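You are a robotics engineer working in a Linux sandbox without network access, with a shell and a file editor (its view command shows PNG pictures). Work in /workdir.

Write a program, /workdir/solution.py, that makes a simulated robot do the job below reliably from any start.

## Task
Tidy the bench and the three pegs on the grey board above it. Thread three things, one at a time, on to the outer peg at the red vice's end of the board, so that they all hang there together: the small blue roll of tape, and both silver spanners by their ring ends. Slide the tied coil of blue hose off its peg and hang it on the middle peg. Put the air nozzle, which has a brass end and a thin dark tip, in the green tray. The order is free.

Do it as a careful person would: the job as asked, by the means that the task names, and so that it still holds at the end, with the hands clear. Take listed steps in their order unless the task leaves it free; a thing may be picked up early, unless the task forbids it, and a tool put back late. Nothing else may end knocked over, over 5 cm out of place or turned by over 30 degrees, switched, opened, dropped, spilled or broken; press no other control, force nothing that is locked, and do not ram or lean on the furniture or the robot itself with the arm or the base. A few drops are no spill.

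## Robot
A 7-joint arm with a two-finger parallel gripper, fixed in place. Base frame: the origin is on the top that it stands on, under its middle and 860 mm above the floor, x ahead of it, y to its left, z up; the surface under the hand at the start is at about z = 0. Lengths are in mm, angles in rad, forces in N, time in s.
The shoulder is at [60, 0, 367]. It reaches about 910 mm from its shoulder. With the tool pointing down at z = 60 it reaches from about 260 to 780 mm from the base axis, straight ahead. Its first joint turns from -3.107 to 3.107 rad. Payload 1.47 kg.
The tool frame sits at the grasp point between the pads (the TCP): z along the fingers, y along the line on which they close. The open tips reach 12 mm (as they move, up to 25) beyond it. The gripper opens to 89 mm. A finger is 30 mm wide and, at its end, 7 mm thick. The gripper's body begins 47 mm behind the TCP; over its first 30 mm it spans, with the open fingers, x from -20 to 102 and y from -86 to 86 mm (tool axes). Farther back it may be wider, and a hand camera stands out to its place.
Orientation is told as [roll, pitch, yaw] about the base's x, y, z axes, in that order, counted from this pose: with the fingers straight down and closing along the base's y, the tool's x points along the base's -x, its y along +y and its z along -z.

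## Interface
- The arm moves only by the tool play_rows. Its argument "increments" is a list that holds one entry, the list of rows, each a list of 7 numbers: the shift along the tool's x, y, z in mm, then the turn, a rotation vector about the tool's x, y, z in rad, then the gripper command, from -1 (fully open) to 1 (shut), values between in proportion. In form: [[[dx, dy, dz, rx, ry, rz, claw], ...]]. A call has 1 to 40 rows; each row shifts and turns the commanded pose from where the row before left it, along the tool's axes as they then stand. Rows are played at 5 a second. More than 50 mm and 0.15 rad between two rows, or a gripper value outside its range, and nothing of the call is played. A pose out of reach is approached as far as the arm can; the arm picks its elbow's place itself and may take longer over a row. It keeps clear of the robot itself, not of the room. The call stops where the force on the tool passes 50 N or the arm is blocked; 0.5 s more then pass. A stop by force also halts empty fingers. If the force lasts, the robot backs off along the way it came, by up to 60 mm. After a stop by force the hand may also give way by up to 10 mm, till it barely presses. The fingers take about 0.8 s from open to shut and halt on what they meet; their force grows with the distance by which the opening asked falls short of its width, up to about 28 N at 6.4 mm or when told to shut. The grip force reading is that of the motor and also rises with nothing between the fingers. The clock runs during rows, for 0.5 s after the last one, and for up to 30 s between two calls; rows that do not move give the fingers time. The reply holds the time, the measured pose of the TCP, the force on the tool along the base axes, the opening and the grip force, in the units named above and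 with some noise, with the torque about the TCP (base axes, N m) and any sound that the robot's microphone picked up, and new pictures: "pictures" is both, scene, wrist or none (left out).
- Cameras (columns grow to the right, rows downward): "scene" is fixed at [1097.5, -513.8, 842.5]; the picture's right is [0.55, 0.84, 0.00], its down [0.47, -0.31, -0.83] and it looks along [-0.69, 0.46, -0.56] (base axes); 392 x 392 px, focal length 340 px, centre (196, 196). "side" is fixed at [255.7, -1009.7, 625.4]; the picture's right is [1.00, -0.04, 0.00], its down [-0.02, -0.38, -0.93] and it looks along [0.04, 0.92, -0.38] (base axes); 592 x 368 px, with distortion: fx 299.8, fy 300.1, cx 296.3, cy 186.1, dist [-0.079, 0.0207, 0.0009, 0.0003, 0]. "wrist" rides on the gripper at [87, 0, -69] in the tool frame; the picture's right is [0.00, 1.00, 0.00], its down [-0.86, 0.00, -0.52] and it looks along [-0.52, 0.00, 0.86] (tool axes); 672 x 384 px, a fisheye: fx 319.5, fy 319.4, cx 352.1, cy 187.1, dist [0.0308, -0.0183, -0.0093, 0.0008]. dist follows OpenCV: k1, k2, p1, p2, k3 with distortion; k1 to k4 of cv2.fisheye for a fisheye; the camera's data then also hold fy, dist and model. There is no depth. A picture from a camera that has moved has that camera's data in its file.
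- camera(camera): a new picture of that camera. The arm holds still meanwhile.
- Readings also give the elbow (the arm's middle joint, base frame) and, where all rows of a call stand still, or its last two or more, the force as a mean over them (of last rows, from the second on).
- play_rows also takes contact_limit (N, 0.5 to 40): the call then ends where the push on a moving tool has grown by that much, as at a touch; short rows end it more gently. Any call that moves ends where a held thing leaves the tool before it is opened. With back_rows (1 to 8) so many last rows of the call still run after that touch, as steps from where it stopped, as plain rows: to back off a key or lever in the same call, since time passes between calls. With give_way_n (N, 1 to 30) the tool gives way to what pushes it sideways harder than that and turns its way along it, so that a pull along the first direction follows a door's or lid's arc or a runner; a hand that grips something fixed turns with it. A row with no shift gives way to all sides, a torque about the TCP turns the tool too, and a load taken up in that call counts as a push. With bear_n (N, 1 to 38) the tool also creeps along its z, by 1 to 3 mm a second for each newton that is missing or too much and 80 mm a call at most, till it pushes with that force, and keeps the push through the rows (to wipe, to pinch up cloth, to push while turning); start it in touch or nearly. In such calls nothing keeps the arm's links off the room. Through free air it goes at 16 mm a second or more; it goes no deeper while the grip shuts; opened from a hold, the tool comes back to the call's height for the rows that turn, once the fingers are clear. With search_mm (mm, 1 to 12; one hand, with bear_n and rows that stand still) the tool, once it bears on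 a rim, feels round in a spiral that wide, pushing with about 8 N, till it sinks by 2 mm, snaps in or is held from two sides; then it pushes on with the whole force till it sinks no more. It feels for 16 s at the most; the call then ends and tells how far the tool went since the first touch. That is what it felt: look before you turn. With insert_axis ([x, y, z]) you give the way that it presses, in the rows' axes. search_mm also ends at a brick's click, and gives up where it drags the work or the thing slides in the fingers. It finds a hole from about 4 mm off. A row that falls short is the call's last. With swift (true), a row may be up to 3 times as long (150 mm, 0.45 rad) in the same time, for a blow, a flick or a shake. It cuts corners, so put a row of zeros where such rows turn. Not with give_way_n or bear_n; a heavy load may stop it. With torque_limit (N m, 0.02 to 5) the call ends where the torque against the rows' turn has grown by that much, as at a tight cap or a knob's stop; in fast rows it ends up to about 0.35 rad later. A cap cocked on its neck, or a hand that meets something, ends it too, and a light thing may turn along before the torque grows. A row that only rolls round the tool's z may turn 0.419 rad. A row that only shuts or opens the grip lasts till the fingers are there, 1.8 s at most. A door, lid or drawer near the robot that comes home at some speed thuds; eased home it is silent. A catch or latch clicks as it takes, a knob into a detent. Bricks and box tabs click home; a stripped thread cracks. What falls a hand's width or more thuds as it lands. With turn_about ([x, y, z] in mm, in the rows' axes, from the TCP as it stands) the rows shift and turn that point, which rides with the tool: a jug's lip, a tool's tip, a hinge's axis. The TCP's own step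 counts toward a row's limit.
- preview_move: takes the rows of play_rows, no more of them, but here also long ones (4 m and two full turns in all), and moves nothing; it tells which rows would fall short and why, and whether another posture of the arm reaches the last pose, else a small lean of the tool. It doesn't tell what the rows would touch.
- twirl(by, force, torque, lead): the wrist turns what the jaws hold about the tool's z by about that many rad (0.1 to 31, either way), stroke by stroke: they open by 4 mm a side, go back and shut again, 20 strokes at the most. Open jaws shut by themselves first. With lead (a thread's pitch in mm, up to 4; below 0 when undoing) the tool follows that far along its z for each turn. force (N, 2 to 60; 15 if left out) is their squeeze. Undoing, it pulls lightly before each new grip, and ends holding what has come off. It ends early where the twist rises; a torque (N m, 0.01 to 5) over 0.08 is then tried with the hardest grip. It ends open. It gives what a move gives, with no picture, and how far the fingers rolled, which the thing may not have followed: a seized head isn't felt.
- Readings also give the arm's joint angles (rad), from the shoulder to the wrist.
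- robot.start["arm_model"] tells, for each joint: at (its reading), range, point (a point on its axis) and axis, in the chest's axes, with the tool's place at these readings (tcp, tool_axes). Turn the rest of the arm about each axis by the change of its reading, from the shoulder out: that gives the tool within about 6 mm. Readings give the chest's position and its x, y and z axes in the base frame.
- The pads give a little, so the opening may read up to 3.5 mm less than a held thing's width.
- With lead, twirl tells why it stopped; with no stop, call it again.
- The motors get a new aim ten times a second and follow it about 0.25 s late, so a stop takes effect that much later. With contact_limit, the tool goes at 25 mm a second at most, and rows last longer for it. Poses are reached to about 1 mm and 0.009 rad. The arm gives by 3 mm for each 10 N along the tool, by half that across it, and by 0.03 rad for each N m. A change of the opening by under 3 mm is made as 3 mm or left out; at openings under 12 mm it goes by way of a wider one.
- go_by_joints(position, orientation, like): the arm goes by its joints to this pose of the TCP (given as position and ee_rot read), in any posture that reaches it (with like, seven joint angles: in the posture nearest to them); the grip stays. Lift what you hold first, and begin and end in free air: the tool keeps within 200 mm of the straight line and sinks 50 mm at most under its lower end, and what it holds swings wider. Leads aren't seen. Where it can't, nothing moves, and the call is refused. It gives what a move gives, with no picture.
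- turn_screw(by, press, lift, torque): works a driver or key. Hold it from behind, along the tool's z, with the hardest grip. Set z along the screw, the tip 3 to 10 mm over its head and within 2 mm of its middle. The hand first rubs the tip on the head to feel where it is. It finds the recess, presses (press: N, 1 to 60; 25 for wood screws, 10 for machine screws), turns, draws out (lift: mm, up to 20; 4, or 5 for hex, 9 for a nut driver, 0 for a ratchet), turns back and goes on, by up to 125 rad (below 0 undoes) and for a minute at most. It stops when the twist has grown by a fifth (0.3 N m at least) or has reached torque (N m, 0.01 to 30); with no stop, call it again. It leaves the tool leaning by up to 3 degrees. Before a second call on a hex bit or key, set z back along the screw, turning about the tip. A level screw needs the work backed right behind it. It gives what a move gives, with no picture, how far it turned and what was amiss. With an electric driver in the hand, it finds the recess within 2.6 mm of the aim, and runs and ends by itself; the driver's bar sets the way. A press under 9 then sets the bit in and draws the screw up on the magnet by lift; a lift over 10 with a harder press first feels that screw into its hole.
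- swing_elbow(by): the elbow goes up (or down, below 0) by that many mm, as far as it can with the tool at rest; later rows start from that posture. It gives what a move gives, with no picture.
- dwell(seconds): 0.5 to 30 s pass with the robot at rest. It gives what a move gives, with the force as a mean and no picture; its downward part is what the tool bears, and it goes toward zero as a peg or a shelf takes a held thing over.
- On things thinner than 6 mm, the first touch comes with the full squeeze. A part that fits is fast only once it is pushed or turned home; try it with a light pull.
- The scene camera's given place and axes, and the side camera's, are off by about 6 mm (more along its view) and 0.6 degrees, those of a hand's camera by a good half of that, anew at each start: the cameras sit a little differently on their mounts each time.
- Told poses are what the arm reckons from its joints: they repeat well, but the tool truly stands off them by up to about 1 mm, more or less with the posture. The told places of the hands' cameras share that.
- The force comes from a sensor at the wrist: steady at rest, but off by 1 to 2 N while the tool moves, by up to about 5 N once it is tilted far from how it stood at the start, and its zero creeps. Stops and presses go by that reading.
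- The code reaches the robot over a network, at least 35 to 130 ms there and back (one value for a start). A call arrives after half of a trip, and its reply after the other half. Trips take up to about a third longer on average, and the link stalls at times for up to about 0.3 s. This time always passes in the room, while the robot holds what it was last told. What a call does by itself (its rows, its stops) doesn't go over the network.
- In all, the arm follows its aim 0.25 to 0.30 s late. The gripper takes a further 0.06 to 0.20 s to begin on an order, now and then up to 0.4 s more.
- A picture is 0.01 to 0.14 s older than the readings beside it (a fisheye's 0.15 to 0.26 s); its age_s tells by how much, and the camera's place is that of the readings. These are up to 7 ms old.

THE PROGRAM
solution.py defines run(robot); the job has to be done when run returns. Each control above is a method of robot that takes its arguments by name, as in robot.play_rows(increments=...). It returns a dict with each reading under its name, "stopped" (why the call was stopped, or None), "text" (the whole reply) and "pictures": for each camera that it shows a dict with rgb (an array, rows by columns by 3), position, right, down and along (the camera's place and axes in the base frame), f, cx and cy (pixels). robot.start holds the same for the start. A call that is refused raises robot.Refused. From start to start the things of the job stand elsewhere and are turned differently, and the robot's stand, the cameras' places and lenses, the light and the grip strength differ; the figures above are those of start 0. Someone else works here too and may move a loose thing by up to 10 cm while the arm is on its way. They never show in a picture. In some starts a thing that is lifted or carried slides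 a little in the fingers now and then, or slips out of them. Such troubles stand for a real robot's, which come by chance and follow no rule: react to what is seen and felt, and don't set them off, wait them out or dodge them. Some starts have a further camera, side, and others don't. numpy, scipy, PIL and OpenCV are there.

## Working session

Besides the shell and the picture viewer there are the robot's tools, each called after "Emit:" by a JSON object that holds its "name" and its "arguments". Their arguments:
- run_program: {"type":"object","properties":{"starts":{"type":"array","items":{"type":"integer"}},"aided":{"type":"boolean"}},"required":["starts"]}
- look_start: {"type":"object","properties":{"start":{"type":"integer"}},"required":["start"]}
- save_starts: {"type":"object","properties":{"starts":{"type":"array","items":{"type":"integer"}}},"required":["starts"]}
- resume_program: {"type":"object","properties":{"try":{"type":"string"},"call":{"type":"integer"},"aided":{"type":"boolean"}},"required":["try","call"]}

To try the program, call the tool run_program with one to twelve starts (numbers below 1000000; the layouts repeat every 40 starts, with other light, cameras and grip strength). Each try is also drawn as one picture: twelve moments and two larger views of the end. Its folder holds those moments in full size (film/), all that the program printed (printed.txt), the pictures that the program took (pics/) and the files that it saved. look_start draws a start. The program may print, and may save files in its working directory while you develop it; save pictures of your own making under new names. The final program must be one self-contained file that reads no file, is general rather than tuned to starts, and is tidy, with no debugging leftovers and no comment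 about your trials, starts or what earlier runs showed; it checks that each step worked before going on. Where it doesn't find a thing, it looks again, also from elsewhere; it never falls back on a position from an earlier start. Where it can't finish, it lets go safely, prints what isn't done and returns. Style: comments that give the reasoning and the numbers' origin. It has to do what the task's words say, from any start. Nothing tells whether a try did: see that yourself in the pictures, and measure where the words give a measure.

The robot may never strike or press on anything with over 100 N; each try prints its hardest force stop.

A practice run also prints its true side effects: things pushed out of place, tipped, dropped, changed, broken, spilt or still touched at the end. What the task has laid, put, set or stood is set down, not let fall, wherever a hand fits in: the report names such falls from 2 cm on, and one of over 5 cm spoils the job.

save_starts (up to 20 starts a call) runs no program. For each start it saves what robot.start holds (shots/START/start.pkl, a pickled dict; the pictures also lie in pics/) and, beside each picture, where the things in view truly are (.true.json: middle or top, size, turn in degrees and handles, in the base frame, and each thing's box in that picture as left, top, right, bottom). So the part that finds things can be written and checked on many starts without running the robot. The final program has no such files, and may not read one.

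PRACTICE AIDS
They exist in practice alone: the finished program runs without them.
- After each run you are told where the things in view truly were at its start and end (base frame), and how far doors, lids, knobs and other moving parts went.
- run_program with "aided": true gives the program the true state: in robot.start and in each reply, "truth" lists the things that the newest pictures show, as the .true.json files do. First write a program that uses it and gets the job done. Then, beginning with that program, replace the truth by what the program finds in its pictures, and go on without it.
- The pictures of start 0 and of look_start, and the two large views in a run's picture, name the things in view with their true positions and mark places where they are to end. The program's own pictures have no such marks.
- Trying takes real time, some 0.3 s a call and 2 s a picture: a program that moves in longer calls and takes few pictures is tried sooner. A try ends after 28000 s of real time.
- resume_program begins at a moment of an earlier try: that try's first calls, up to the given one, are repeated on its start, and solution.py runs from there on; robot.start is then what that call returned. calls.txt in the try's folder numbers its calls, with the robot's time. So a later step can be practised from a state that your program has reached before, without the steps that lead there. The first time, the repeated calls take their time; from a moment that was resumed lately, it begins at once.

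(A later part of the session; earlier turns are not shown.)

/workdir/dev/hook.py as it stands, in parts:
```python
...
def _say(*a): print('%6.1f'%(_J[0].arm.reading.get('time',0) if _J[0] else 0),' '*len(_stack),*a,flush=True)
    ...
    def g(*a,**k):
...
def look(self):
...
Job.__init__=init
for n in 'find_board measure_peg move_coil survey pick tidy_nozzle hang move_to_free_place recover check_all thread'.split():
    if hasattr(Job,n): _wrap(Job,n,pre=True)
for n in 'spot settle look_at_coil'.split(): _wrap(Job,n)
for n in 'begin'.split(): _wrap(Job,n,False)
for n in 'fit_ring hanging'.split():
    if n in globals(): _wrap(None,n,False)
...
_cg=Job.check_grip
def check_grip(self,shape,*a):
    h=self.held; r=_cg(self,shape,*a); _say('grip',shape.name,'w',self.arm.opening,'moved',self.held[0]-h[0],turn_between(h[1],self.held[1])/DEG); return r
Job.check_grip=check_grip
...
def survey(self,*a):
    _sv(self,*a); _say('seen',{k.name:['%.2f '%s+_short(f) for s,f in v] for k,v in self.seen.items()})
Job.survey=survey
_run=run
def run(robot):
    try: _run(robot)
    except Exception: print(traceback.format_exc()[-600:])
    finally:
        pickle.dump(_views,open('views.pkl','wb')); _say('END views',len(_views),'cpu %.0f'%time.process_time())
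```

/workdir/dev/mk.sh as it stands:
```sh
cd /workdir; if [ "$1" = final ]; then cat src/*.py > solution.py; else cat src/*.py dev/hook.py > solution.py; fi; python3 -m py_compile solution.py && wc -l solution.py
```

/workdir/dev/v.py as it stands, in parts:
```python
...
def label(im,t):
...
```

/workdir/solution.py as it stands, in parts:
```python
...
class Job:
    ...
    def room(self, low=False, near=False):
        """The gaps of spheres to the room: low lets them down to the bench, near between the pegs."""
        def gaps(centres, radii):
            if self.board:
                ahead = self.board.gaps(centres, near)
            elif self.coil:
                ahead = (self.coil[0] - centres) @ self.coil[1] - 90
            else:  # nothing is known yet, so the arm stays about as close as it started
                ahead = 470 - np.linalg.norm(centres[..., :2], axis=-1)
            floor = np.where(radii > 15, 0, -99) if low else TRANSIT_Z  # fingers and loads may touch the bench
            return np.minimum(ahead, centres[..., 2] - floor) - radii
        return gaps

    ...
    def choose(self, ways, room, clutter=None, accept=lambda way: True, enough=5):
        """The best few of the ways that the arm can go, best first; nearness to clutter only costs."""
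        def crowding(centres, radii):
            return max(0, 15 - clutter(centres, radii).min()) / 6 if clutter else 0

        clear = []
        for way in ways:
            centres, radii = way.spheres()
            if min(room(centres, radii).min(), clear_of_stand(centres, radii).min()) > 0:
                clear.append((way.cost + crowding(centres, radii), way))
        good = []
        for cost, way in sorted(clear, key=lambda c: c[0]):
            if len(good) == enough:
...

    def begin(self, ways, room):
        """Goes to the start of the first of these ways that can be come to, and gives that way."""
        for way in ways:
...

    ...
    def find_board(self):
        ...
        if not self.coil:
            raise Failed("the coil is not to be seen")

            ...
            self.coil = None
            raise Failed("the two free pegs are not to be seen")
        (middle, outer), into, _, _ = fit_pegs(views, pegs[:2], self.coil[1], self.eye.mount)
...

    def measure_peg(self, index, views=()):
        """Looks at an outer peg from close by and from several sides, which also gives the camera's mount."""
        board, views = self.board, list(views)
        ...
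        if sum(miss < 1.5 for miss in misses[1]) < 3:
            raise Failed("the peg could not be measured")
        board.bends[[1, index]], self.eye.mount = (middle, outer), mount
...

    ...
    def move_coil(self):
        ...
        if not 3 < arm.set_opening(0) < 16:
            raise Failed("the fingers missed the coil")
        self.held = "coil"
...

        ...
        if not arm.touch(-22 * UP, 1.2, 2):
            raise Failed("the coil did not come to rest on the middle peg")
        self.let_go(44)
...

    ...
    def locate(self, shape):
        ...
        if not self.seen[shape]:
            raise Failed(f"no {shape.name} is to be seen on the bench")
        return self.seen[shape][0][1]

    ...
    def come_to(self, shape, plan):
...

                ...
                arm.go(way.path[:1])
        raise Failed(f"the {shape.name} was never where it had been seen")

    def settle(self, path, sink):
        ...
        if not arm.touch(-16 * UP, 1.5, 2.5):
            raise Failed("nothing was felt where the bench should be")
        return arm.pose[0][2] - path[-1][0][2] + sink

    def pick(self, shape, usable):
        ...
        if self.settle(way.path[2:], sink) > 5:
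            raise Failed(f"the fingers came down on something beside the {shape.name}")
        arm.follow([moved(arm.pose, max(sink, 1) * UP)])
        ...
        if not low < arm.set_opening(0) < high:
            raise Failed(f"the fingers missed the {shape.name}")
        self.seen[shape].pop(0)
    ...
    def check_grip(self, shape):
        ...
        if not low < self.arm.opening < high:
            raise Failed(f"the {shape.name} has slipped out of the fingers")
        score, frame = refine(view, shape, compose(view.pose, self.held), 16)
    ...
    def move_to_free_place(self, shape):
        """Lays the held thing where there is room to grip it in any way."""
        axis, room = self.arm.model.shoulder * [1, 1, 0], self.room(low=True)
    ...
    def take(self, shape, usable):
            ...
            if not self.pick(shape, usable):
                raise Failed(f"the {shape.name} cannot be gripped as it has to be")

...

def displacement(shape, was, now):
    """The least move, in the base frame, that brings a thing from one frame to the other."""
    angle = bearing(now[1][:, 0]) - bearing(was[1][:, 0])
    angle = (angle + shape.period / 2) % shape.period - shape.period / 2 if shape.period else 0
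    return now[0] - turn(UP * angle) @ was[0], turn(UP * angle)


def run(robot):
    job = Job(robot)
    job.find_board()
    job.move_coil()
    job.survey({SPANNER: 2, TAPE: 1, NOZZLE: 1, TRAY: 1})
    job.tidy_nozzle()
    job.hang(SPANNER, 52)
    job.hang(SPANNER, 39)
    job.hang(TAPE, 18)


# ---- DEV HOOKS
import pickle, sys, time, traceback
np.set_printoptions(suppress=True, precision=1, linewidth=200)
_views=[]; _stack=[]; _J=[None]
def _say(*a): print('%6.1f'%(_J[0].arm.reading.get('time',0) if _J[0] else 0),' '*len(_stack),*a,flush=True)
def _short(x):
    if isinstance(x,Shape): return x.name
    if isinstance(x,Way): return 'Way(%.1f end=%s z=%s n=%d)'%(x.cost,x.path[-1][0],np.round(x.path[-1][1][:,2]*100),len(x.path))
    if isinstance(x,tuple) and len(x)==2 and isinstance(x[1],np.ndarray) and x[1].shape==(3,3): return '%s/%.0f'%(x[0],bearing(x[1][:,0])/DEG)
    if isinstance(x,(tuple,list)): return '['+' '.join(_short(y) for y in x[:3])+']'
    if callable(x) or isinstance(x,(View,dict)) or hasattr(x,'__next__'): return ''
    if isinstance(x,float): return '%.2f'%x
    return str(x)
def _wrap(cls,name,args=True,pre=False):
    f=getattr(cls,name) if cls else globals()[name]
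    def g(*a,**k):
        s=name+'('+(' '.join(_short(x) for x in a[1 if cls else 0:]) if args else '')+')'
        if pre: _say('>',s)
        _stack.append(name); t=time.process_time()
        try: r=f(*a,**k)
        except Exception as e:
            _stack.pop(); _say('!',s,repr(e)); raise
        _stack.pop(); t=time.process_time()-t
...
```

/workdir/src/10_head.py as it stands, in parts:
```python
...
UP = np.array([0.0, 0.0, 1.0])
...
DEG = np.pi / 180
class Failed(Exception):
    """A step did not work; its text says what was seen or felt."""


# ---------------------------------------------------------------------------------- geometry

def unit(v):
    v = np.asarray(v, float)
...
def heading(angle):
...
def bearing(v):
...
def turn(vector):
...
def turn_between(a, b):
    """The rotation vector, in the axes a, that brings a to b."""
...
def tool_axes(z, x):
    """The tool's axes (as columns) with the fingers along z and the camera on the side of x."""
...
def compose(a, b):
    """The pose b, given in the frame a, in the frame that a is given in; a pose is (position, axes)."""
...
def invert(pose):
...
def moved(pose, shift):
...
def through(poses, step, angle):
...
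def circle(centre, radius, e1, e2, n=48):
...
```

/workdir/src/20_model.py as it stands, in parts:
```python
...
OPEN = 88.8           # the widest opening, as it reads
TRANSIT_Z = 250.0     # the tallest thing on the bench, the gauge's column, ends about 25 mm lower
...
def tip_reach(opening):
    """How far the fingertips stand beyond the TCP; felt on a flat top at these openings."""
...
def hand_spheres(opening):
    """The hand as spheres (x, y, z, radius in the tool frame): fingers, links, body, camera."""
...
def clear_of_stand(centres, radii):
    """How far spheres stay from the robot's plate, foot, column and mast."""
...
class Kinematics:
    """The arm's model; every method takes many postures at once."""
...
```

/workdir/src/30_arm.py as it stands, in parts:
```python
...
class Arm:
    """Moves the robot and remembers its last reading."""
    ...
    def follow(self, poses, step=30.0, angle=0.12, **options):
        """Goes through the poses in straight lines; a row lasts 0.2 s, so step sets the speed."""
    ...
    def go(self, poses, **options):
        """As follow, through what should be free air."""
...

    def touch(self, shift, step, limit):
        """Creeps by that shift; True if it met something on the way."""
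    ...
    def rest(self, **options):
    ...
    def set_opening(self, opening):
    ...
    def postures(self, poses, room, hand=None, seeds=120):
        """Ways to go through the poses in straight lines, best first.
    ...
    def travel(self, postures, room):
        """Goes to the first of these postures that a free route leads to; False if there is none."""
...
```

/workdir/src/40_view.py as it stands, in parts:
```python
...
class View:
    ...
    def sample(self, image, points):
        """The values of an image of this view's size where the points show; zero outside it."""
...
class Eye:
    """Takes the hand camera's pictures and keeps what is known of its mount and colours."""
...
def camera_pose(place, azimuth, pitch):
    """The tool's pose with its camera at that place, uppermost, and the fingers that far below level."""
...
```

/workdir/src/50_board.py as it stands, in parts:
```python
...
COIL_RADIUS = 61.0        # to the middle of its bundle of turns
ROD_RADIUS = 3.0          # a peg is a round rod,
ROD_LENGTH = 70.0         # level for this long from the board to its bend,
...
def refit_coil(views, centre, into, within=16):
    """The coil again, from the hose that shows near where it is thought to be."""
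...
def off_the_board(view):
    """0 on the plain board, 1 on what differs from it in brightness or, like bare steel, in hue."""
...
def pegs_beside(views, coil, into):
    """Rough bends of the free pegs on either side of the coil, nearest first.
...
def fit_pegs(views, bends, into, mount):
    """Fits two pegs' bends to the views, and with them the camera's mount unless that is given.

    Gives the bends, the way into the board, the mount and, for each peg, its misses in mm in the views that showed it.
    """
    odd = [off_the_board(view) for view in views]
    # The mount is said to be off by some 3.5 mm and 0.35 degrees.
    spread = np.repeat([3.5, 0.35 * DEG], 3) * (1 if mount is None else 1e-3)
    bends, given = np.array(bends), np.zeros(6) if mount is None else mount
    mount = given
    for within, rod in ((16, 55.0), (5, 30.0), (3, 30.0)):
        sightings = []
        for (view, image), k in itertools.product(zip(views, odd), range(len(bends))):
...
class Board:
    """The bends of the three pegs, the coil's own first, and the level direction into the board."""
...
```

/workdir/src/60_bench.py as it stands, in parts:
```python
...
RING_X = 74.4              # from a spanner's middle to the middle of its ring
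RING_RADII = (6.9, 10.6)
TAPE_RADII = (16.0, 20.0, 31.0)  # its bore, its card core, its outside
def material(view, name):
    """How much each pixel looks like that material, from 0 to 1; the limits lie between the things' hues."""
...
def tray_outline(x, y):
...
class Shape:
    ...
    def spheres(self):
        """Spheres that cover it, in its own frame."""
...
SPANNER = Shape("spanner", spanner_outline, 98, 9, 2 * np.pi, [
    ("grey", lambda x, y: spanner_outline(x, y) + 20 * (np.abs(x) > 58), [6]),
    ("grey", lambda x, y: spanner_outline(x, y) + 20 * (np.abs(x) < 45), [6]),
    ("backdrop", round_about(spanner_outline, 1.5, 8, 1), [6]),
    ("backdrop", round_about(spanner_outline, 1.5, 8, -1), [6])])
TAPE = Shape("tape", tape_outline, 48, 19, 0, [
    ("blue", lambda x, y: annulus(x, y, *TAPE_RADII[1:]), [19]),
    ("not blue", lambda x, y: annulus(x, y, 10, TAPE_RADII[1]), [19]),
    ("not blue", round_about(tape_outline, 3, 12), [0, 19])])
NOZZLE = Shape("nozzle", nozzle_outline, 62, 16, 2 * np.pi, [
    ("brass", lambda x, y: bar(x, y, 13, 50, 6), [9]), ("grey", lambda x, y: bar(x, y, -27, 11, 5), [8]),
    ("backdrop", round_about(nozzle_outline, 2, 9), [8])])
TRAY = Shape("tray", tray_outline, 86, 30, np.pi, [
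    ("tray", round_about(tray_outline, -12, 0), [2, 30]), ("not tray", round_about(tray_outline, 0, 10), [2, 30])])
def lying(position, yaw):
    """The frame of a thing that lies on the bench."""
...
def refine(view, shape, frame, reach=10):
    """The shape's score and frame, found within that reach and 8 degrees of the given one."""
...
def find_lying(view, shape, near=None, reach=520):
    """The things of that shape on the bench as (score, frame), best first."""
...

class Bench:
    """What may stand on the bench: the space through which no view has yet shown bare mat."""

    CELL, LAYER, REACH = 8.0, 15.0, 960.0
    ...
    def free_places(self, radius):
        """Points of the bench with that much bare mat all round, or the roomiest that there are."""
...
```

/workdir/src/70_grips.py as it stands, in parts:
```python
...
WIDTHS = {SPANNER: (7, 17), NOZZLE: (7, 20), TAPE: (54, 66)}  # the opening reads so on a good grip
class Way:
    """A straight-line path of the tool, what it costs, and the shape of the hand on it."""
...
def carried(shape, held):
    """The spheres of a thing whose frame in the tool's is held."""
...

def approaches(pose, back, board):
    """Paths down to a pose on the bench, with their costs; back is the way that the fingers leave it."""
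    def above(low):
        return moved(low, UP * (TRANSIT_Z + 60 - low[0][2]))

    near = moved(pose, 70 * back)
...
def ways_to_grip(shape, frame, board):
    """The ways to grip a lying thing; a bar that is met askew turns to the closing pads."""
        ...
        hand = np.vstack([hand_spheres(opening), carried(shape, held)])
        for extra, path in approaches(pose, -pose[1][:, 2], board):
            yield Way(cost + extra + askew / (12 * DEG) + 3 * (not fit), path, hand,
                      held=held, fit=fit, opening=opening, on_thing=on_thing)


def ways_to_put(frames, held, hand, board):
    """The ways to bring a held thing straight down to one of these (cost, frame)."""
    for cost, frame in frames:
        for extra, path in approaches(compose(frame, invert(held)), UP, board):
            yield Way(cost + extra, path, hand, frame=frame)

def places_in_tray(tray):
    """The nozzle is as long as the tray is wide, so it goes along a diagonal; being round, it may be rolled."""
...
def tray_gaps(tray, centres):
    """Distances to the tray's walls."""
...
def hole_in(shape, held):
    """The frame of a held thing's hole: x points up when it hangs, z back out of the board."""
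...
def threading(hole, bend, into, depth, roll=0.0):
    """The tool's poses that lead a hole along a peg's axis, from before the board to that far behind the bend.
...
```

View /workdir/dev/a.png

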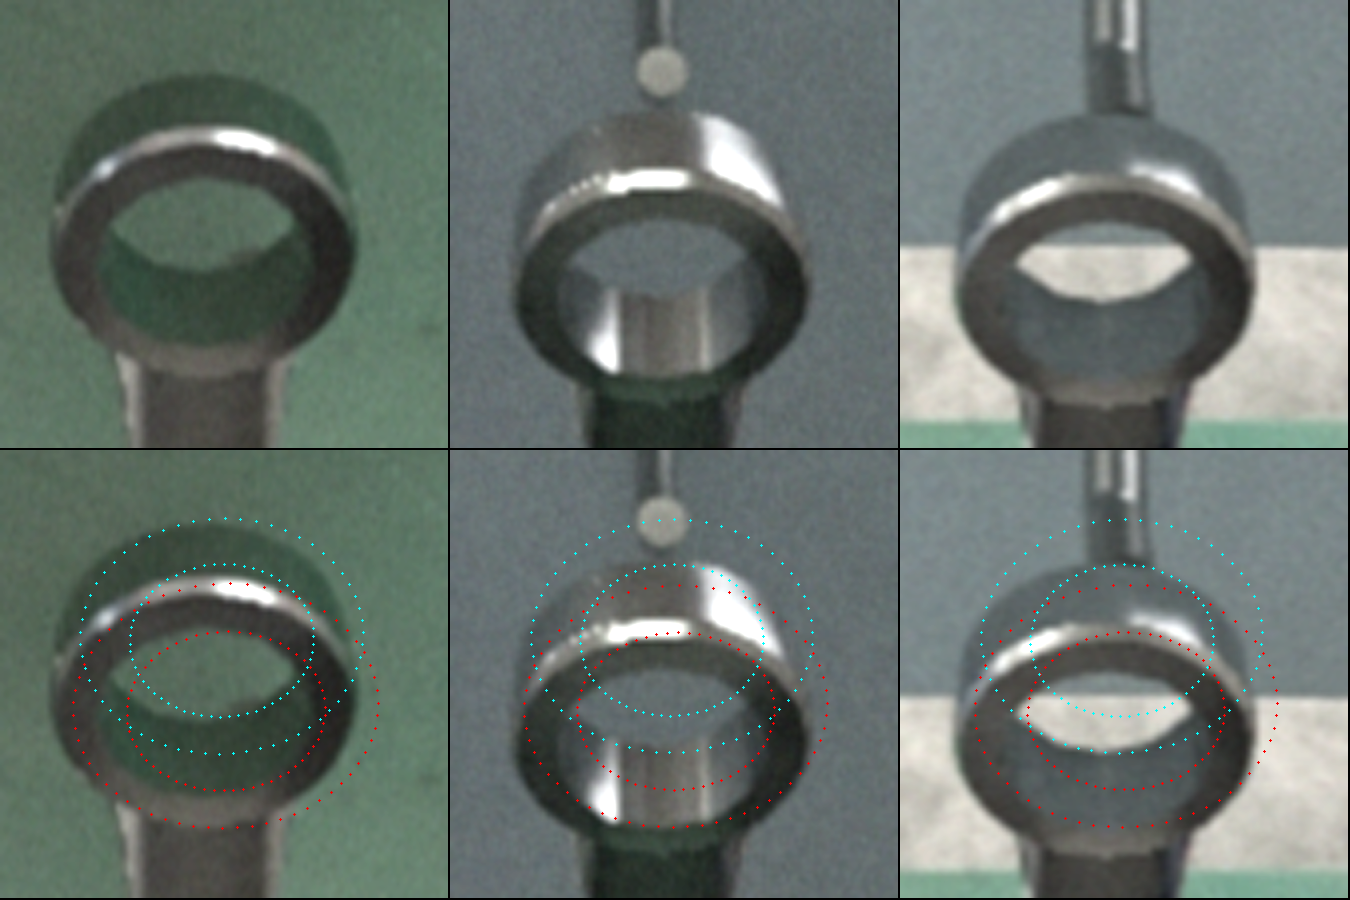

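```bash
cd /workdir; python3 - <<'EOF'
p='src/60_bench.py'; s=open(p).read()
s=s.replace("RING_RADII = (6.9, 10.6)","RING_RADII = (7.3, 10.5)")
s=s.replace('''

class Bench:''','''

def displacement(shape, was, now):
    """The least move, in the base frame, that brings a lying thing from one frame to the other."""
    angle = bearing(now[1][:, 0]) - bearing(was[1][:, 0])
    angle = (angle + shape.period / 2) % shape.period - shape.period / 2 if shape.period else 0.0
    return now[0] - turn(UP * angle) @ was[0], turn(UP * angle)


def fit_ring(view, held):
    """The frame of a held spanner in the tool's, from the edges of its ring; and a score of up to 1.

    Between the pads it can slide along itself and pivot; the small shift aside takes up the camera's error.
    """
    image = cv2.GaussianBlur(np.log(view.rgb + 12), (0, 0), 0.8)
    angles = np.arange(0, 360, 7.5) * DEG
    radial = np.array([heading(a) for a in angles])
    camera = compose(invert(compose(view.pose, held)), (view.position, view.axes))[0] - [RING_X, 0, 0]
    facing, free, top = radial @ camera > 9, np.cos(angles) > -0.75, UP * SPANNER.thickness
    # The rim of the hole, its far rim where the wall inside shows, and the outline but for the shank.
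    normals = np.vstack([radial, radial[radial @ camera < -9], radial[free]])
    edges = np.vstack([RING_RADII[0] * radial + top, RING_RADII[0] * radial[radial @ camera < -9],
                       (RING_RADII[1] * radial + top * ~facing[:, None])[free]]) + [RING_X, 0, 0]
    pinch, best = np.array([0, 0, tip_reach(12) - 3]), np.zeros(3)
    for spans, steps in (((20, 4, 24), (0.8, 0.8, 4)), ((2.4, 0.8, 4), (0.2, 0.2, 1))):
        slides, asides, pivots = (b + np.arange(-span, span + 0.01, step) for b, span, step in zip(best, spans, steps))
        shifts = np.array([[slide, aside, 0] for slide in slides for aside in asides])
        results = []
        for pivot in pivots:
            spin = turn([0, pivot * DEG, 0])
            frame = compose((pinch - spin @ pinch, spin), held)
            origin, axes = compose(view.pose, frame)
            outer, inner = (view.sample(image, origin + (shifts[:, None] + edges + side * normals) @ axes.T)
                            for side in (0.45, -0.45))
            scores = np.tanh(np.linalg.norm(outer - inner, axis=-1) / 0.3).mean(1) - 0.001 * abs(pivot)
            k = np.argmax(scores)
            results.append((scores[k], [*shifts[k, :2], pivot], compose(frame, (shifts[k], np.eye(3)))))
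        score, best, frame = max(results, key=lambda result: result[0])
    return score, frame


def spanners_hanging(view, bend, into):
    """For how many mm along a peg something hangs down from it, as a view from the side shows it."""
    depths, drops = np.arange(-15.0, ROD_LENGTH + 12), np.arange(60.0, 125, 2)  # below where the tape ends
    points = bend + depths[:, None, None] * into - drops[:, None] * UP
    return int((view.sample(off_the_board(view), points).mean(1) > 0.45).sum())


def tape_hanging(view, bend, into):
    """How much of the tape's blue face shows on a peg, from 0 to 1."""
    middle = bend - UP * (TAPE_RADII[0] - ROD_RADIUS)
    face = circle(middle, np.mean(TAPE_RADII[1:]), np.cross(into, UP), UP)
    points = face + np.arange(-10.0, ROD_LENGTH, 3)[:, None, None] * into
    return float(view.sample(material(view, "blue"), points).mean(1).max())


class Bench:''')
s=s.replace('''showed it

    def add(self, view):
''','''showed it
        self.vice = (5000.0, None)  # the largest red patch so far: its area in square mm, and its middle

    def add(self, view):
        patches = ndimage.label(view.sample(material(view, "red"), self.points[:, :, 3]) > 0.5)[0]
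        largest = patches == 1 + np.argmax(np.bincount(patches.ravel(), minlength=2)[1:])
        if largest.sum() * self.CELL ** 2 > self.vice[0]:
            self.vice = (largest.sum() * self.CELL ** 2, self.ground[largest].mean(0))
''')
open(p,'w').write(s)

p='src/70_grips.py'; s=open(p).read()
s=s.replace('''def approaches(pose, back, board):
    """Paths down to a pose on the bench, with their costs; back is the way that the fingers leave it."""
    def above(low):
        return moved(low, UP * (TRANSIT_Z + 60 - low[0][2]))
''','''def approaches(pose, back, hand, board):
    """Paths down to a pose on the bench, with their costs; back is the way that the fingers leave it."""
    # At the top the camera has to see what lies below, so the fingers lean a little toward its side.
    axes = pose[1] @ turn([0, max(0, 8 * DEG - np.arcsin(pose[1][2, 0])), 0])
    height = TRANSIT_Z + 25 - (hand[:, :3] @ axes[2] - hand[:, 3]).min()

    def above(low):
        return np.array([*low[0][:2], height]), axes
''')
s=s.replace("approaches(pose, -pose[1][:, 2], board)","approaches(pose, -pose[1][:, 2], hand, board)").replace("invert(held)), UP, board)","invert(held)), UP, hand, board)")
s=s.replace("held=held, fit=fit, opening=opening, on_thing=on_thing)","held=held, fit=fit, opening=opening)")
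open(p,'w').write(s)

p='src/30_arm.py'; s=open(p).read()
s=s.replace('''    def touch(self''','''    def retrace(self, path, **options):
        """Goes back to the start of a path from wherever on it the tool stands."""
        def off(k):
            a, b = path[k][0], path[k + 1][0]
            share = np.clip((self.pose[0] - a) @ (b - a) / max((b - a) @ (b - a), 1e-6), 0, 1)
            return np.linalg.norm(a + share * (b - a) - self.pose[0])

        self.go(path[min(range(len(path) - 1), key=off)::-1], **options)

    def touch(self''')
open(p,'w').write(s)
EOF
cat > src/80_job.py <<'EOF'

# ------------------------------------------------------------------------------------ the job

SURE = {SPANNER: 0.55, TAPE: 0.68, NOZZLE: 0.55, TRAY: 0.55}  # look-alikes score about 0.1 less at the most
NO_LOAD = np.zeros((0, 4))


class Worker:
    """Knows the room, plans the arm's ways through it and backs out of those that fail."""

    def __init__(self, robot):
        self.arm = Arm(robot)
        self.eye = Eye(self.arm)
        self.board = None
        self.coil = None       # its centre and the level direction into the board
        self.way = None        # the way that the tool is on, if it has left free air
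        self.blocked = []      # the ends of ways that were given up

    def room(self, low=False, near=False):
        """The gaps of spheres to the room: low lets them down to the bench, near between the pegs."""
        def gaps(centres, radii):
            if self.board:
                ahead = self.board.gaps(centres, near)
            elif self.coil:
                ahead = (self.coil[0] - centres) @ self.coil[1] - 90
            else:  # nothing is known yet, so the arm stays about as close as it started
                ahead = 470 - np.linalg.norm(centres[..., :2], axis=-1)
            floor = np.where(radii > 15, 0, -99) if low else TRANSIT_Z  # fingers and loads may touch the bench
            return np.minimum(ahead, centres[..., 2] - floor) - radii
        return gaps

    def visit(self, pose, near=False):
        """Goes to a pose in free air; False if it cannot be reached."""
        room, self.way = self.room(near=near), None
        return self.arm.travel(self.arm.postures([pose], room), room)

    def choose(self, ways, room, clutter=None, accept=lambda way: True, enough=5):
        """The best few of the ways that the arm can go, best first; nearness to clutter only costs."""
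        def crowding(centres, radii):
            return max(0, 15 - clutter(centres, radii).min()) / 6 if clutter else 0

        def tried(end):
            return sum(4 for position, axes in self.blocked if np.linalg.norm(position - end[0]) < 30
                       and np.linalg.norm(turn_between(axes, end[1])) < 25 * DEG)

        clear = []
        for way in ways:
            centres, radii = way.spheres()
            if min(room(centres, radii).min(), clear_of_stand(centres, radii).min()) > 0:
                clear.append((way.cost + crowding(centres, radii) + tried(way.path[-1]), way))
        good = []
        for cost, way in sorted(clear, key=lambda c: c[0]):
            if len(good) == enough:
                break
            way.postures = self.arm.postures(way.path, room, way.hand, seeds=40)
            if way.postures and accept(way):
                centres, radii = self.arm.model.spheres(way.postures[0][2], way.hand)
                links = slice(Kinematics.FOREARM.start, Kinematics.HAND)
                good.append((cost + way.postures[0][0] + crowding(centres[:, links], radii[links]), way))
        return [way for _, way in sorted(good, key=lambda g: g[0])]

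    def begin(self, ways, room):
        """Goes to the start of the first of these ways that can be come to, and gives that way."""
        self.way = None
        for way in ways:
            if self.arm.travel(self.arm.postures(way.path, room, way.hand, seeds=200) or way.postures, self.room()):
                self.way = way
                return way
        raise Failed("the arm has no way there")

    def let_go(self, opening):
        self.arm.set_opening(opening)
        self.arm.load = NO_LOAD


class BoardWorker(Worker):
    """Finds the board and its pegs, and moves the coil."""

    def find_coil(self):
        self.coil = find_coil(self.eye.look())
        self.arm.set_opening(8)  # open fingers would stand in the way near the pegs
        axis = self.arm.model.shoulder * [1, 1, 0]
        first = bearing(self.arm.pose[0] - axis)
        for (height, pitch), aside in itertools.product(((680, 20), (560, 0)), (0, 65, -65, 130, -130, 180)):
            azimuth = first + aside * DEG
            place = axis + 270 * heading(azimuth) + height * UP
            if not self.coil and self.visit(camera_pose(place, azimuth, pitch * DEG)):
                self.coil = find_coil(self.eye.look())
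        if not self.coil:
            raise Failed("the coil is not to be seen")

    def find_board(self):
        """The coil shows where the board is; the free pegs stand in a row with it."""
        self.find_coil()
        views = []
        for aside, back, up in ((0, 260, 200), (240, 230, 160), (-240, 230, 160), (120, 240, 100), (-120, 240, 100)):
            centre, into = self.coil
            place = centre + aside * np.cross(into, UP) - back * into + up * UP
            if not self.visit(camera_pose(place, bearing(into), 12 * DEG)):
                continue
            views.append(self.eye.look())
            self.coil = refit_coil(views, centre, into, 25)[:2]
            pegs = pegs_beside([views[0], views[-1]], *self.coil)[:2] if len(views) > 1 else []
            if len(pegs) == 2 and np.linalg.norm(pegs[1] + self.coil[0] - 2 * pegs[0]) < 100:  # evenly spaced
                (middle, outer), into, _, _ = fit_pegs(views, pegs, self.coil[1], self.eye.mount)
                self.board = Board([2 * middle - outer, middle, outer], into)
                return self.measure_peg(2, views)
        raise Failed("the two free pegs are not to be seen")

    def measure_peg(self, index, views=()):
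        """Looks at an outer peg from close by and from several sides, which also gives the camera's mount."""
        board, close = self.board, []
        self.arm.set_opening(8)
        for aside, up in ((-40, 20), (-40, 45), (0, 40), (40, 45), (40, 20), (-20, 25), (20, 25), (-55, 30), (55, 30)):
            azimuth = bearing(board.into) + aside * DEG
            place = board.bends[index] + 140 * (UP * np.sin(up * DEG) - heading(azimuth) * np.cos(up * DEG))
            pose = camera_pose(place, azimuth - aside * DEG / 2, (up - 20) * DEG)
            if len(close) < 5 and self.visit(pose, near=True):
                close.append(self.eye.look())
        bends, into, mount, misses = fit_pegs([*views, *close], board.bends[[1, index]], board.into, None)
        if sum(miss < 1.5 for miss in misses[1]) < 3:
            raise Failed("the peg could not be measured")
        board.bends[[1, index]], self.eye.mount = bends, mount
        self.board = Board(board.bends, into)

    def look_at_coil(self):
        """Measures the coil from two sides; gives the peg that it hangs on, or None."""
        (centre, _), views, into = self.coil, [], self.board.into
        for aside, back in ((0, 190), (25, 190), (-25, 190), (45, 170), (-45, 170)):
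            azimuth = bearing(into) + aside * DEG
            if len(views) < 2 and self.visit(camera_pose(centre - back * heading(azimuth) + 110 * UP, azimuth, 0)):
                views.append(self.eye.look())
        for bend in sorted(self.board.bends, key=lambda bend: np.linalg.norm(bend - centre)):
            guess = bend + into * ROD_LENGTH / 2 - UP * COIL_SAG
            *coil, quality = refit_coil(views, *refit_coil(views, guess, into, 30)[:2])
            if quality > 0.7 and np.linalg.norm(coil[0] - guess) < ROD_LENGTH / 2 + 8:
                self.coil = tuple(coil)
                return int(np.argmin(np.linalg.norm(self.board.bends - bend, axis=1)))
        return None

    def ways_for_coil(self, hung):
        """Ways that grip the coil, lift it off its peg, and bring it round and down to that centre."""
        (centre, normal), into = self.coil, self.board.into
        # It hangs by the inside of its top turn; 28 mm higher, a peg's tip passes well inside it.
        lift = 28 * UP
        out, before = (c + lift - into * ((c - self.board.bends[1]) @ into + 55) for c in (centre, hung))
        stations = (centre - 110 * into, centre, centre + lift, out, before, hung + lift, hung, hung - 110 * into)
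        # The bundle is gripped at a side, where the coil's weight cannot tip it, and just off the ties.
        for at, pitch, yaw in itertools.product((25, -25, 155, 205), (0, 20, -20, 40), (0, 20, -20)):
            radial = np.cross(normal, UP) * np.cos(at * DEG) + UP * np.sin(at * DEG)
            axes = tool_axes(normal, UP - radial * radial[2]) @ turn([yaw * DEG, 0, 0]) @ turn([0, -pitch * DEG, 0])
            path = [(station + COIL_RADIUS * radial - 10 * axes[:, 2], axes) for station in stations]
            yield Way(abs(pitch) / 20 + abs(yaw) / 10, path, hand_spheres(44), opening=44, before=before)

    def move_coil(self):
        arm, room = self.arm, self.room(near=True)
        peg = self.look_at_coil()
        if peg == 1:
            return
        if peg is None:
            raise Failed("the coil is on no peg")
        hung = self.board.bends[1] + self.board.into * ROD_LENGTH / 2 - UP * COIL_SAG
        arm.set_opening(44)
        way = self.begin(self.choose(self.ways_for_coil(hung), room), room)
        try:
            arm.go(way.path[1:2], step=8, contact_limit=4)
            if not 3 < arm.set_opening(0) < 16:
                raise Failed("the fingers missed the coil")
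            arm.go(way.path[2:5], step=6, contact_limit=5)
            self.hang_coil(way)
        except Failed:
            if arm.claw > 0.99 and arm.opening > 3:  # still held, so it goes back to where it hung
                arm.retrace(way.path[1:7], step=6, contact_limit=8)
            raise
        finally:
            self.let_go(way.opening)
            way.path = [moved(arm.pose, -110 * self.board.into), arm.pose]
        arm.retrace(way.path, step=12)
        self.coil = (hung, self.board.into)
        if self.look_at_coil() != 1:
            raise Failed("the coil is not seen on the middle peg")

    def hang_coil(self, way):
        """From before the middle peg, brings the held coil over its tip and lowers it till it rests."""
        arm, slid = self.arm, np.zeros(3)
        for _ in range(3):
            now, _, quality = refit_coil([self.eye.look()], way.before + slid, self.coil[1], 25)
            slid = now - way.before if quality > 0.4 else slid
            path = [moved(pose, -slid) for pose in (way.path[4], way.path[5], moved(way.path[6], 8 * UP))]
            if not arm.follow(path, step=5, contact_limit=4):
                if arm.touch(-22 * UP, 1.2, 2) and arm.opening > 3:
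                    return
            if arm.opening < 3:
                raise Failed("the coil has slipped out of the fingers")
            arm.retrace(way.path[4:5] + path, step=6)
        raise Failed("the coil did not come to rest on the middle peg")


class BenchWorker(BoardWorker):
    """Finds the things on the bench, takes them up and puts them down."""

    def __init__(self, robot):
        super().__init__(robot)
        self.bench = Bench()
        self.seen = {shape: [] for shape in SURE}  # (score, frame) of what lies there, the next to take first
        self.shape = self.held = None              # what the hand holds, and its frame in the tool's
        self.lost_at = None                        # where a thing was last known to be

    def forget(self, shape, position):
        self.seen[shape] = [s for s in self.seen[shape] if np.linalg.norm(s[1][0] - position) > 28]

    def scan(self):
        """Looks, and notes all that shows on the bench."""
        view = self.eye.look()
        self.bench.add(view)
        for shape in SURE:
            for score, frame in find_lying(view, shape):
                if score > max([SURE[shape]] + [s for s, f in self.seen[shape] if np.linalg.norm(f[0] - frame[0]) <= 28]):
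                    self.forget(shape, frame[0])
                    self.seen[shape] = sorted(self.seen[shape] + [(score, frame)], key=lambda s: -s[0])

    def survey(self, enough, aside=0.0):
        """Looks over the bench, round the robot from the board on, till enough() says so."""
        axis = self.arm.model.shoulder * [1, 1, 0]
        first = bearing(self.board.into if self.board else self.arm.pose[0] - axis)
        sense = np.sign(np.cross(self.board.into, self.board.across)[2]) if self.board else 1
        for k, turned in enumerate((45, 90, 135, 0, -45, 180, -90, -135)):
            if k >= 3 and enough():
                break
            azimuth = first + sense * (turned * DEG + aside)
            # The camera looks 31 degrees back toward the robot; the fingers lean out to make up for it.
            for radius, pitch in ((400, 80), (620, 60))[::-1 if k % 2 else 1]:
                places = (axis + (radius - nearer) * heading(azimuth) + 490 * UP for nearer in (0, 80, 160))
                if any(self.visit(camera_pose(place, azimuth, pitch * DEG)) for place in places):
                    self.scan()

    def look_down_at(self, point):
        """Brings the camera to where it sees that place of the bench well; False if it cannot."""
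        outward = bearing(point - self.arm.model.shoulder)
        for slant, aside in itertools.product((0, 20, -20, 40), (0, 50, -50, 180)):
            azimuth = outward + aside * DEG
            place = point * [1, 1, 0] + 420 * (UP - np.tan(slant * DEG) * heading(outward))
            if self.visit(camera_pose(place, azimuth, (70 - slant * np.cos(aside * DEG)) * DEG)):
                return True
        return False

    def locate(self, shape):
        """The frame of a thing of that shape; if none is known, it is looked for."""
        if not self.seen[shape] and self.lost_at is not None and self.look_down_at(self.lost_at):
            self.scan()
        for aside in (0, 22 * DEG):
            if not self.seen[shape]:
                self.survey(lambda: self.seen[shape], aside)
        if not self.seen[shape]:
            raise Missing(f"no {shape.name} is to be seen on the bench")
        return self.seen[shape][0][1]

    def spot(self, shape, frame, reach):
        """Looks again for a thing near where it was; notes and gives its frame now, or None."""
        view, self.lost_at = self.eye.look(), frame[0]
        self.bench.add(view)
        self.forget(shape, frame[0])
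        found = [f for f in find_lying(view, shape, frame[0], reach) if f[0] > SURE[shape]]
        if not found:
            return None
        score, frame = min(found, key=lambda f: np.linalg.norm(f[1][0] - frame[0]))
        self.forget(shape, frame[0])
        self.seen[shape].insert(0, (score, frame))
        return frame

    def clutter(self, without=None):
        return self.bench.clutter([(shape, frame, 0 if frame is without else shape.thickness)
                                   for shape, seen in self.seen.items() for _, frame in seen])

    def aim(self, way, shape, frame, reach, allowed):
        """Looks, and corrects a way to where its thing lies now; gives that frame, or None if it is far off."""
        now = self.spot(shape, frame, reach)
        if now is None:
            return None
        change = displacement(shape, frame, now)
        if np.linalg.norm(now[0] - frame[0]) > allowed or abs(bearing(change[1][:, 0])) > 8 * DEG:
            return None
        way.path[1:] = [compose(change, pose) for pose in way.path[1:]]
        return now

    def come_to(self, shape, plan):
        """Goes down to just above a thing on the way that plan(its frame) begins, and gives that way.

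        Someone may move the thing meanwhile, so it is looked at from the top of the way and again from close by.
        """
        for _ in range(6):
            frame = self.locate(shape)
            way = plan(frame)
            frame = self.aim(way, shape, frame, 130, 6)
            if frame:
                if not self.shape:
                    self.arm.set_opening(way.opening)
                self.arm.go(way.path[1:2], step=10, contact_limit=5)
                if self.aim(way, shape, frame, 60, 9):
                    return way
                self.arm.go(way.path[:1])
        raise Failed(f"the {shape.name} was never where it had been seen")

    def settle(self, path, sink=0.0):
        """Follows a path down till it touches, which is expected sink below its end; gives how much higher it was."""
        arm = self.arm
        arm.go(path[:-1] + [moved(path[-1], (9 - sink) * UP)], step=6, contact_limit=4)
        if not arm.touch(-18 * UP, 1.5, 2.5):
            raise Failed("nothing was felt where the bench should be")
        return arm.pose[0][2] - path[-1][0][2] + sink

    def holds(self):
        return bool(self.shape) and WIDTHS[self.shape][0] < self.arm.opening < WIDTHS[self.shape][1]

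    def let_go(self, opening):
        super().let_go(opening)
        self.shape = self.held = None

    def check_grip(self):
        """Looks how the held thing sits in the fingers now; True if the picture showed it."""
        view = self.eye.look()
        if not self.holds():
            raise Failed(f"the {self.shape.name} has slipped out of the fingers")
        if self.shape is SPANNER:
            score, held = fit_ring(view, self.held)
        else:
            score, frame = refine(view, self.shape, compose(view.pose, self.held), 16)
            held = compose(invert(view.pose), frame)
        if score > SURE[self.shape]:
            self.held, self.arm.load = held, carried(self.shape, held)
        return score > SURE[self.shape]

    def pick(self, shape, usable):
        """Takes a thing up, if possible in a grip that usable(its frame in the tool's) accepts; True if so."""
        arm, room, verdicts = self.arm, self.room(low=True), {}

        def accept(way):
            key = way.held[0].tobytes() + way.held[1].tobytes()
            if way.fit and key not in verdicts:
                verdicts[key] = usable(way.held)
            return not way.fit or verdicts[key]

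        def plan(frame):
            arm.set_opening(OPEN)
            ways = ways_to_grip(shape, frame, self.board)
            return self.begin(self.choose(ways, room, self.clutter(frame), accept), room)

        way = self.come_to(shape, plan)
        # The fingertips move forward as they close; open, they touch the bench that much lower.
        sink = 1 - (tip_reach(np.mean(WIDTHS[shape])) - tip_reach(way.opening)) * way.path[-1][1][2, 2]
        if self.settle(way.path[2:], sink) > 5:
            raise Failed(f"the fingers came down on something beside the {shape.name}")
        arm.follow([moved(arm.pose, max(sink, 1) * UP)])
        if not WIDTHS[shape][0] < arm.set_opening(0) < WIDTHS[shape][1]:
            raise Failed(f"the fingers missed the {shape.name}")
        self.seen[shape].pop(0)
        self.shape, self.held, arm.load = shape, way.held, carried(shape, way.held)
        arm.go(way.path[-2:0:-1], step=8, contact_limit=8)
        self.check_grip()
        arm.go(way.path[:1], step=15)
        return way.fit

    def set_down(self, way):
        if self.settle(way.path[2:]) > 10:
            raise Failed(f"the {self.shape.name} met something before it was down")
        self.let_go(way.opening)
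        self.arm.go(way.path[-2::-1], step=15)

    def lay_aside(self):
        """Lays the held thing where there is room to grip it in any way."""
        shape, room = self.shape, self.room(low=True)

        def awkward(place):  # the arm is most at ease about 450 mm from its shoulder
            return abs(np.linalg.norm((place - self.arm.model.shoulder)[:2]) - 450) / 100

        frames = [(awkward(place), lying(place, yaw * DEG)) for yaw in range(0, 360, 45)
                  for place in sorted(self.bench.free_places(110), key=awkward)[:16]]
        way = self.begin(self.choose(ways_to_put(shape, self.held, frames, self.board), room, self.clutter()), room)
        self.arm.go(way.path[1:2], step=10, contact_limit=5)
        self.set_down(way)
        self.seen[shape].insert(0, (1.0, way.frame))

    def take(self, shape, usable):
        """Takes a thing up in a usable grip, by way of a free place if it lies too awkwardly for one."""
        if not self.pick(shape, usable):
            self.lay_aside()
            if not self.pick(shape, usable):
                raise Failed(f"the {shape.name} cannot be gripped as it has to be")

    def ways_into_tray(self, tray, held, clutter=None, enough=1):
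        def room(centres, radii):
            return np.minimum(self.room(low=True)(centres, radii), tray_gaps(tray, centres) - radii)

        return self.choose(ways_to_put(NOZZLE, held, places_in_tray(tray), self.board), room, clutter, enough=enough), room

    def nozzle_in_tray(self):
        """Looks whether the nozzle lies in the tray, with both its ends inside the walls."""
        if not self.look_down_at(self.locate(TRAY)[0]):
            return False
        self.seen[NOZZLE] = []
        self.scan()
        tray = self.locate(TRAY)
        ends = [compose(invert(tray), frame) for _, frame in self.seen[NOZZLE]]
        return any(all(tray_outline(*(at + end * axes[:, 0])[:2]) < 0 for end in (-45, 45)) for at, axes in ends)

    def tidy_nozzle(self):
        tray = self.locate(TRAY)
        self.take(NOZZLE, lambda held: bool(self.ways_into_tray(tray, held)[0]))
        way = self.come_to(TRAY, lambda tray: self.begin(*self.ways_into_tray(tray, self.held, self.clutter(tray), 5)))
        self.check_grip()
        way.path[1:] = [compose(compose(pose, way.held), invert(self.held)) for pose in way.path[1:]]
        self.set_down(way)
        if not self.nozzle_in_tray():
            raise Failed("the nozzle is not seen in the tray")


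class Job(BenchWorker):
    """Threads things on to the peg, and sees the whole job through."""

    def __init__(self, robot):
        super().__init__(robot)
        self.peg = None   # the index of the peg at the vice's end
        self.hung = []    # (shape, depth behind the bend) of what hangs on it

    def choose_peg(self):
        if self.bench.vice[1] is None:
            self.survey(lambda: self.bench.vice[1] is not None, 22 * DEG)
        if self.bench.vice[1] is None:
            raise Missing("the red vice is not to be seen")
        peg = 2 if (self.bench.vice[1] - self.board.bends[1]) @ self.board.across > 0 else 0
        if peg == 0:  # the other one was measured when the board was found
            self.measure_peg(peg)
        self.peg = peg

    def ways_to_hang(self, shape, held, depth, enough=1):
        hand, bend = hand_spheres(WIDTHS[shape][1] + 10), self.board.bends[self.peg]
        ways = [Way(abs(roll) / 10, threading(hole_in(shape, held), bend, self.board.into, depth, roll * DEG), hand,
                    roll=roll * DEG, opening=WIDTHS[shape][1] + 14)
                for roll in ((0, 12, -12) if shape is SPANNER else (0, 25, -25, 60, -60))]
        return self.choose(ways, self.room(near=True), enough=enough)

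    def thread(self, depth):
        """Leads the held thing on to the peg and lowers it till it rests there."""
        arm, shape = self.arm, self.shape
        way = self.begin(self.ways_to_hang(shape, self.held, depth, 3), self.room(near=True))
        play = (RING_RADII if shape is SPANNER else TAPE_RADII)[0] - ROD_RADIUS
        for _ in range(3):
            if not self.check_grip() and shape is SPANNER:
                raise Failed("the spanner's ring is not to be seen in the hand")
            hole, bend = hole_in(shape, self.held), self.board.bends[self.peg]
            way.path[1:] = threading(hole, bend, self.board.into, depth, way.roll)[1:]
            arm.go(way.path[1:2], step=10, contact_limit=4)
            # Having passed along the rod untouched, it is round the rod if it cannot sink by more than its play.
            if not arm.follow(way.path[2:], step=2.5, angle=0.05, contact_limit=3):
                if arm.touch(-(play + 6) * UP, 1.0, 2) and self.holds():
                    return
            if not self.holds():
                raise Failed(f"the {shape.name} has slipped out of the fingers")
            arm.retrace(way.path, step=4, angle=0.06)
        raise Failed(f"the {shape.name} does not go on to the peg")

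    def look_at_peg(self):
        """Strikes what is not seen there off the list of things that hang on the peg."""
        bend, into = self.board.bends[self.peg], self.board.into
        side = np.sign(np.cross(into, UP) @ (bend - self.board.bends[1]))
        for aside in (42, -42, 32, -32):
            azimuth = bearing(into) + side * aside * DEG
            if self.visit(camera_pose(bend + 30 * into - 210 * heading(azimuth) + 10 * UP, azimuth, -10 * DEG)):
                view = self.eye.look()
                print(spanners_hanging(view, bend, into), tape_hanging(view, bend, into))
                return

    def hang(self, shape):
        if self.peg is None:
            self.choose_peg()
        # Each thing goes 4 mm before the last; the first stays clear of the peg's flange, and the tape
        # goes no deeper than keeps the peg's tip out of the palm.
        back = min([ROD_LENGTH - 13] + [depth - other.thickness / 2 - 4 for other, depth in self.hung])
        depth = min(back - shape.thickness / 2, 34 if shape is TAPE else ROD_LENGTH)
        self.take(shape, lambda held: bool(self.ways_to_hang(shape, held, depth)))
        self.thread(depth)
        self.let_go(self.way.opening)
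        self.hung.append((shape, depth))
        self.way.path = [moved(self.arm.pose, -(depth + 70) * self.board.into), self.arm.pose]
        self.arm.retrace(self.way.path, step=10)
        self.look_at_peg()

    def recover(self):
        """After a failed step: backs out into free air, and lays down what is still held."""
        arm, way = self.arm, self.way
        arm.rest()
        slipped = self.shape and not self.holds()
        if slipped:
            self.lost_at = arm.pose[0]
        elif way:
            self.blocked.append(way.path[-1])
        if not self.holds() and arm.claw > 0.99:
            self.let_go(way.opening if way else OPEN)
        if way:
            arm.retrace(way.path, step=8)
            self.way = None
        if self.holds():
            self.lay_aside()

    def attempt(self, step, *arguments):
        """Tries a step, again after a failure; gives None, or why it could not be done."""
        for _ in range(5):
            try:
                if self.way or self.shape:
                    self.recover()
                step(*arguments)
                self.way = None
                return None
            except Missing as failure:
                return str(failure)
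            except (Failed, self.arm.robot.Refused) as failure:
                reason = str(failure)
        return reason

    def work(self):
        self.attempt(self.find_board)
        self.attempt(self.move_coil)
        self.arm.set_opening(OPEN)
        self.survey(lambda: len(self.seen[SPANNER]) > 1 and all(self.seen.values()))
        self.attempt(self.tidy_nozzle)
        for shape in (SPANNER, SPANNER, TAPE):
            self.attempt(self.hang, shape)


def run(robot):
    Job(robot).work()
EOF
python3 - <<'EOF'
import os; os.chdir('/workdir')
p='src/70_grips.py'; s=open(p).read()
old=s[s.index("def ways_to_put("):s.index("def places_in_tray")]
s=s.replace(old,'''def ways_to_put(shape, held, frames, board):
    """The ways to bring a held thing straight down to one of these (cost, frame)."""
    opening = WIDTHS[shape][1] + 8
    hand = np.vstack([hand_spheres(opening), carried(shape, held)])
    for cost, frame in frames:
        for extra, path in approaches(compose(frame, invert(held)), UP, hand, board):
            yield Way(cost + extra, path, hand, frame=frame, held=held, opening=opening)


''')
open(p,'w').write(s)
p='src/10_head.py'; s=open(p).read()
s=s.replace('''felt."""
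''','''felt."""


class Missing(Failed):
    """A thing was looked for everywhere and not found."""
''')
open(p,'w').write(s)
p='src/50_board.py'; s=open(p).read()
s=s.replace("ROD_RADIUS = 3.0 ","COIL_SAG = 54.0           # from a peg's axis down to the centre of the coil on it\nROD_RADIUS = 3.0 ")
open(p,'w').write(s)
p='dev/hook.py'; s=open(p).read()
s=s.replace("move_to_free_place recover check_all thread","lay_aside recover thread choose_peg").replace("'spot settle look_at_coil'","'spot settle look_at_coil nozzle_in_tray'")
s=s.replace('''def check_grip(self,shape,*a):
    h=self.held; r=_cg(self,shape,*a); _say('grip',shape.name,''','''def check_grip(self):
    h=self.held; r=_cg(self); _say('grip',self.shape.name,r,''')
s=s.replace("for n in 'fit_ring hanging'.split():","for n in 'fit_ring'.split():")
s=s.replace("for k,v in self.seen.items()})","for k,v in self.seen.items()},'vice',self.bench.vice)")
s=s.replace("_run=run\ndef run(robot):\n    try: _run(robot)","""import builtins,io
_out=io.StringIO()
def print(*a,**k): builtins.print(*a,file=_out)
_run=run
def run(robot):
    try: _run(robot)""")
s=s.replace("    except Exception: print(traceback.format_exc()[-600:])","    except Exception: print('CRASH',traceback.format_exc()[-900:])")
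s+="""        open('log.txt','w').write(_out.getvalue())
        L=_out.getvalue().splitlines()
        builtins.print('\\n'.join(l[:170] for l in L if 'CRASH' in l or (' ! ' in l and not any(l[l.index('Fail') if 'Fail' in l else 0:]==m[m.index('Fail') if 'Fail' in m else 0:] and l[:6]==m[:6] for m in L[:L.index(l)])) or 'END' in l or 'ot done' in l)[-900:])
"""
open(p,'w').write(s)
EOF
sh dev/mk.sh; cat > dev/t.py <<'EOF'
exec(open('dev/v.py').read())
V=views('007_start33')
for i in (29,30,31):
    v=V[i]; t=time.time(); sc,h=fit_ring(v,v.d['held']); f=compose(v.pose,h)
    print(sc,time.time()-t,f[0]+4.5*f[1][:,2],f[1][:,0],[t['centre'] for t in v.d['truth'] if t['name']=='spanner'][0])
for i in (23,28,32): print(fit_ring(V[i],V[29].d['held'])[0])
EOF
python3 dev/t.py
```

```text
1673 solution.py
0.827627420425415 0.1442866325378418 [265.95  75.7   72.82] [0.15 0.99 0.  ] [268.0, 75.0, 72.0]
0.8075858354568481 0.14206814765930176 [466.53 475.01 413.22] [0. 0. 1.] [469.0, 477.0, 413.0]
0.7974819412231445 0.14244580268859863 [467.38 486.32 412.45] [-0.    0.48  0.88] [470.0, 488.0, 411.0]
0.43502540946006774
0.5372716159820556
0.3153772943019867
```

```bash
cd /workdir; python3 - <<'EOF'
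p='src/80_job.py'; s=open(p).read()
s=s.replace('''        if score > SURE[self.shape]:
            self.held, self.arm.load = held, carried(self.shape, held)
        return score > SURE[self.shape]
''','''        sure = score > (SURE_OF_RING if self.shape is SPANNER else SURE[self.shape])
        if sure:
            self.held, self.arm.load = held, carried(self.shape, held)
        return sure
''')
s=s.replace("NO_LOAD =","SURE_OF_RING = 0.62\nNO_LOAD =")
open(p,'w').write(s)
EOF
sh dev/mk.sh
```

```text
1675 solution.py
```

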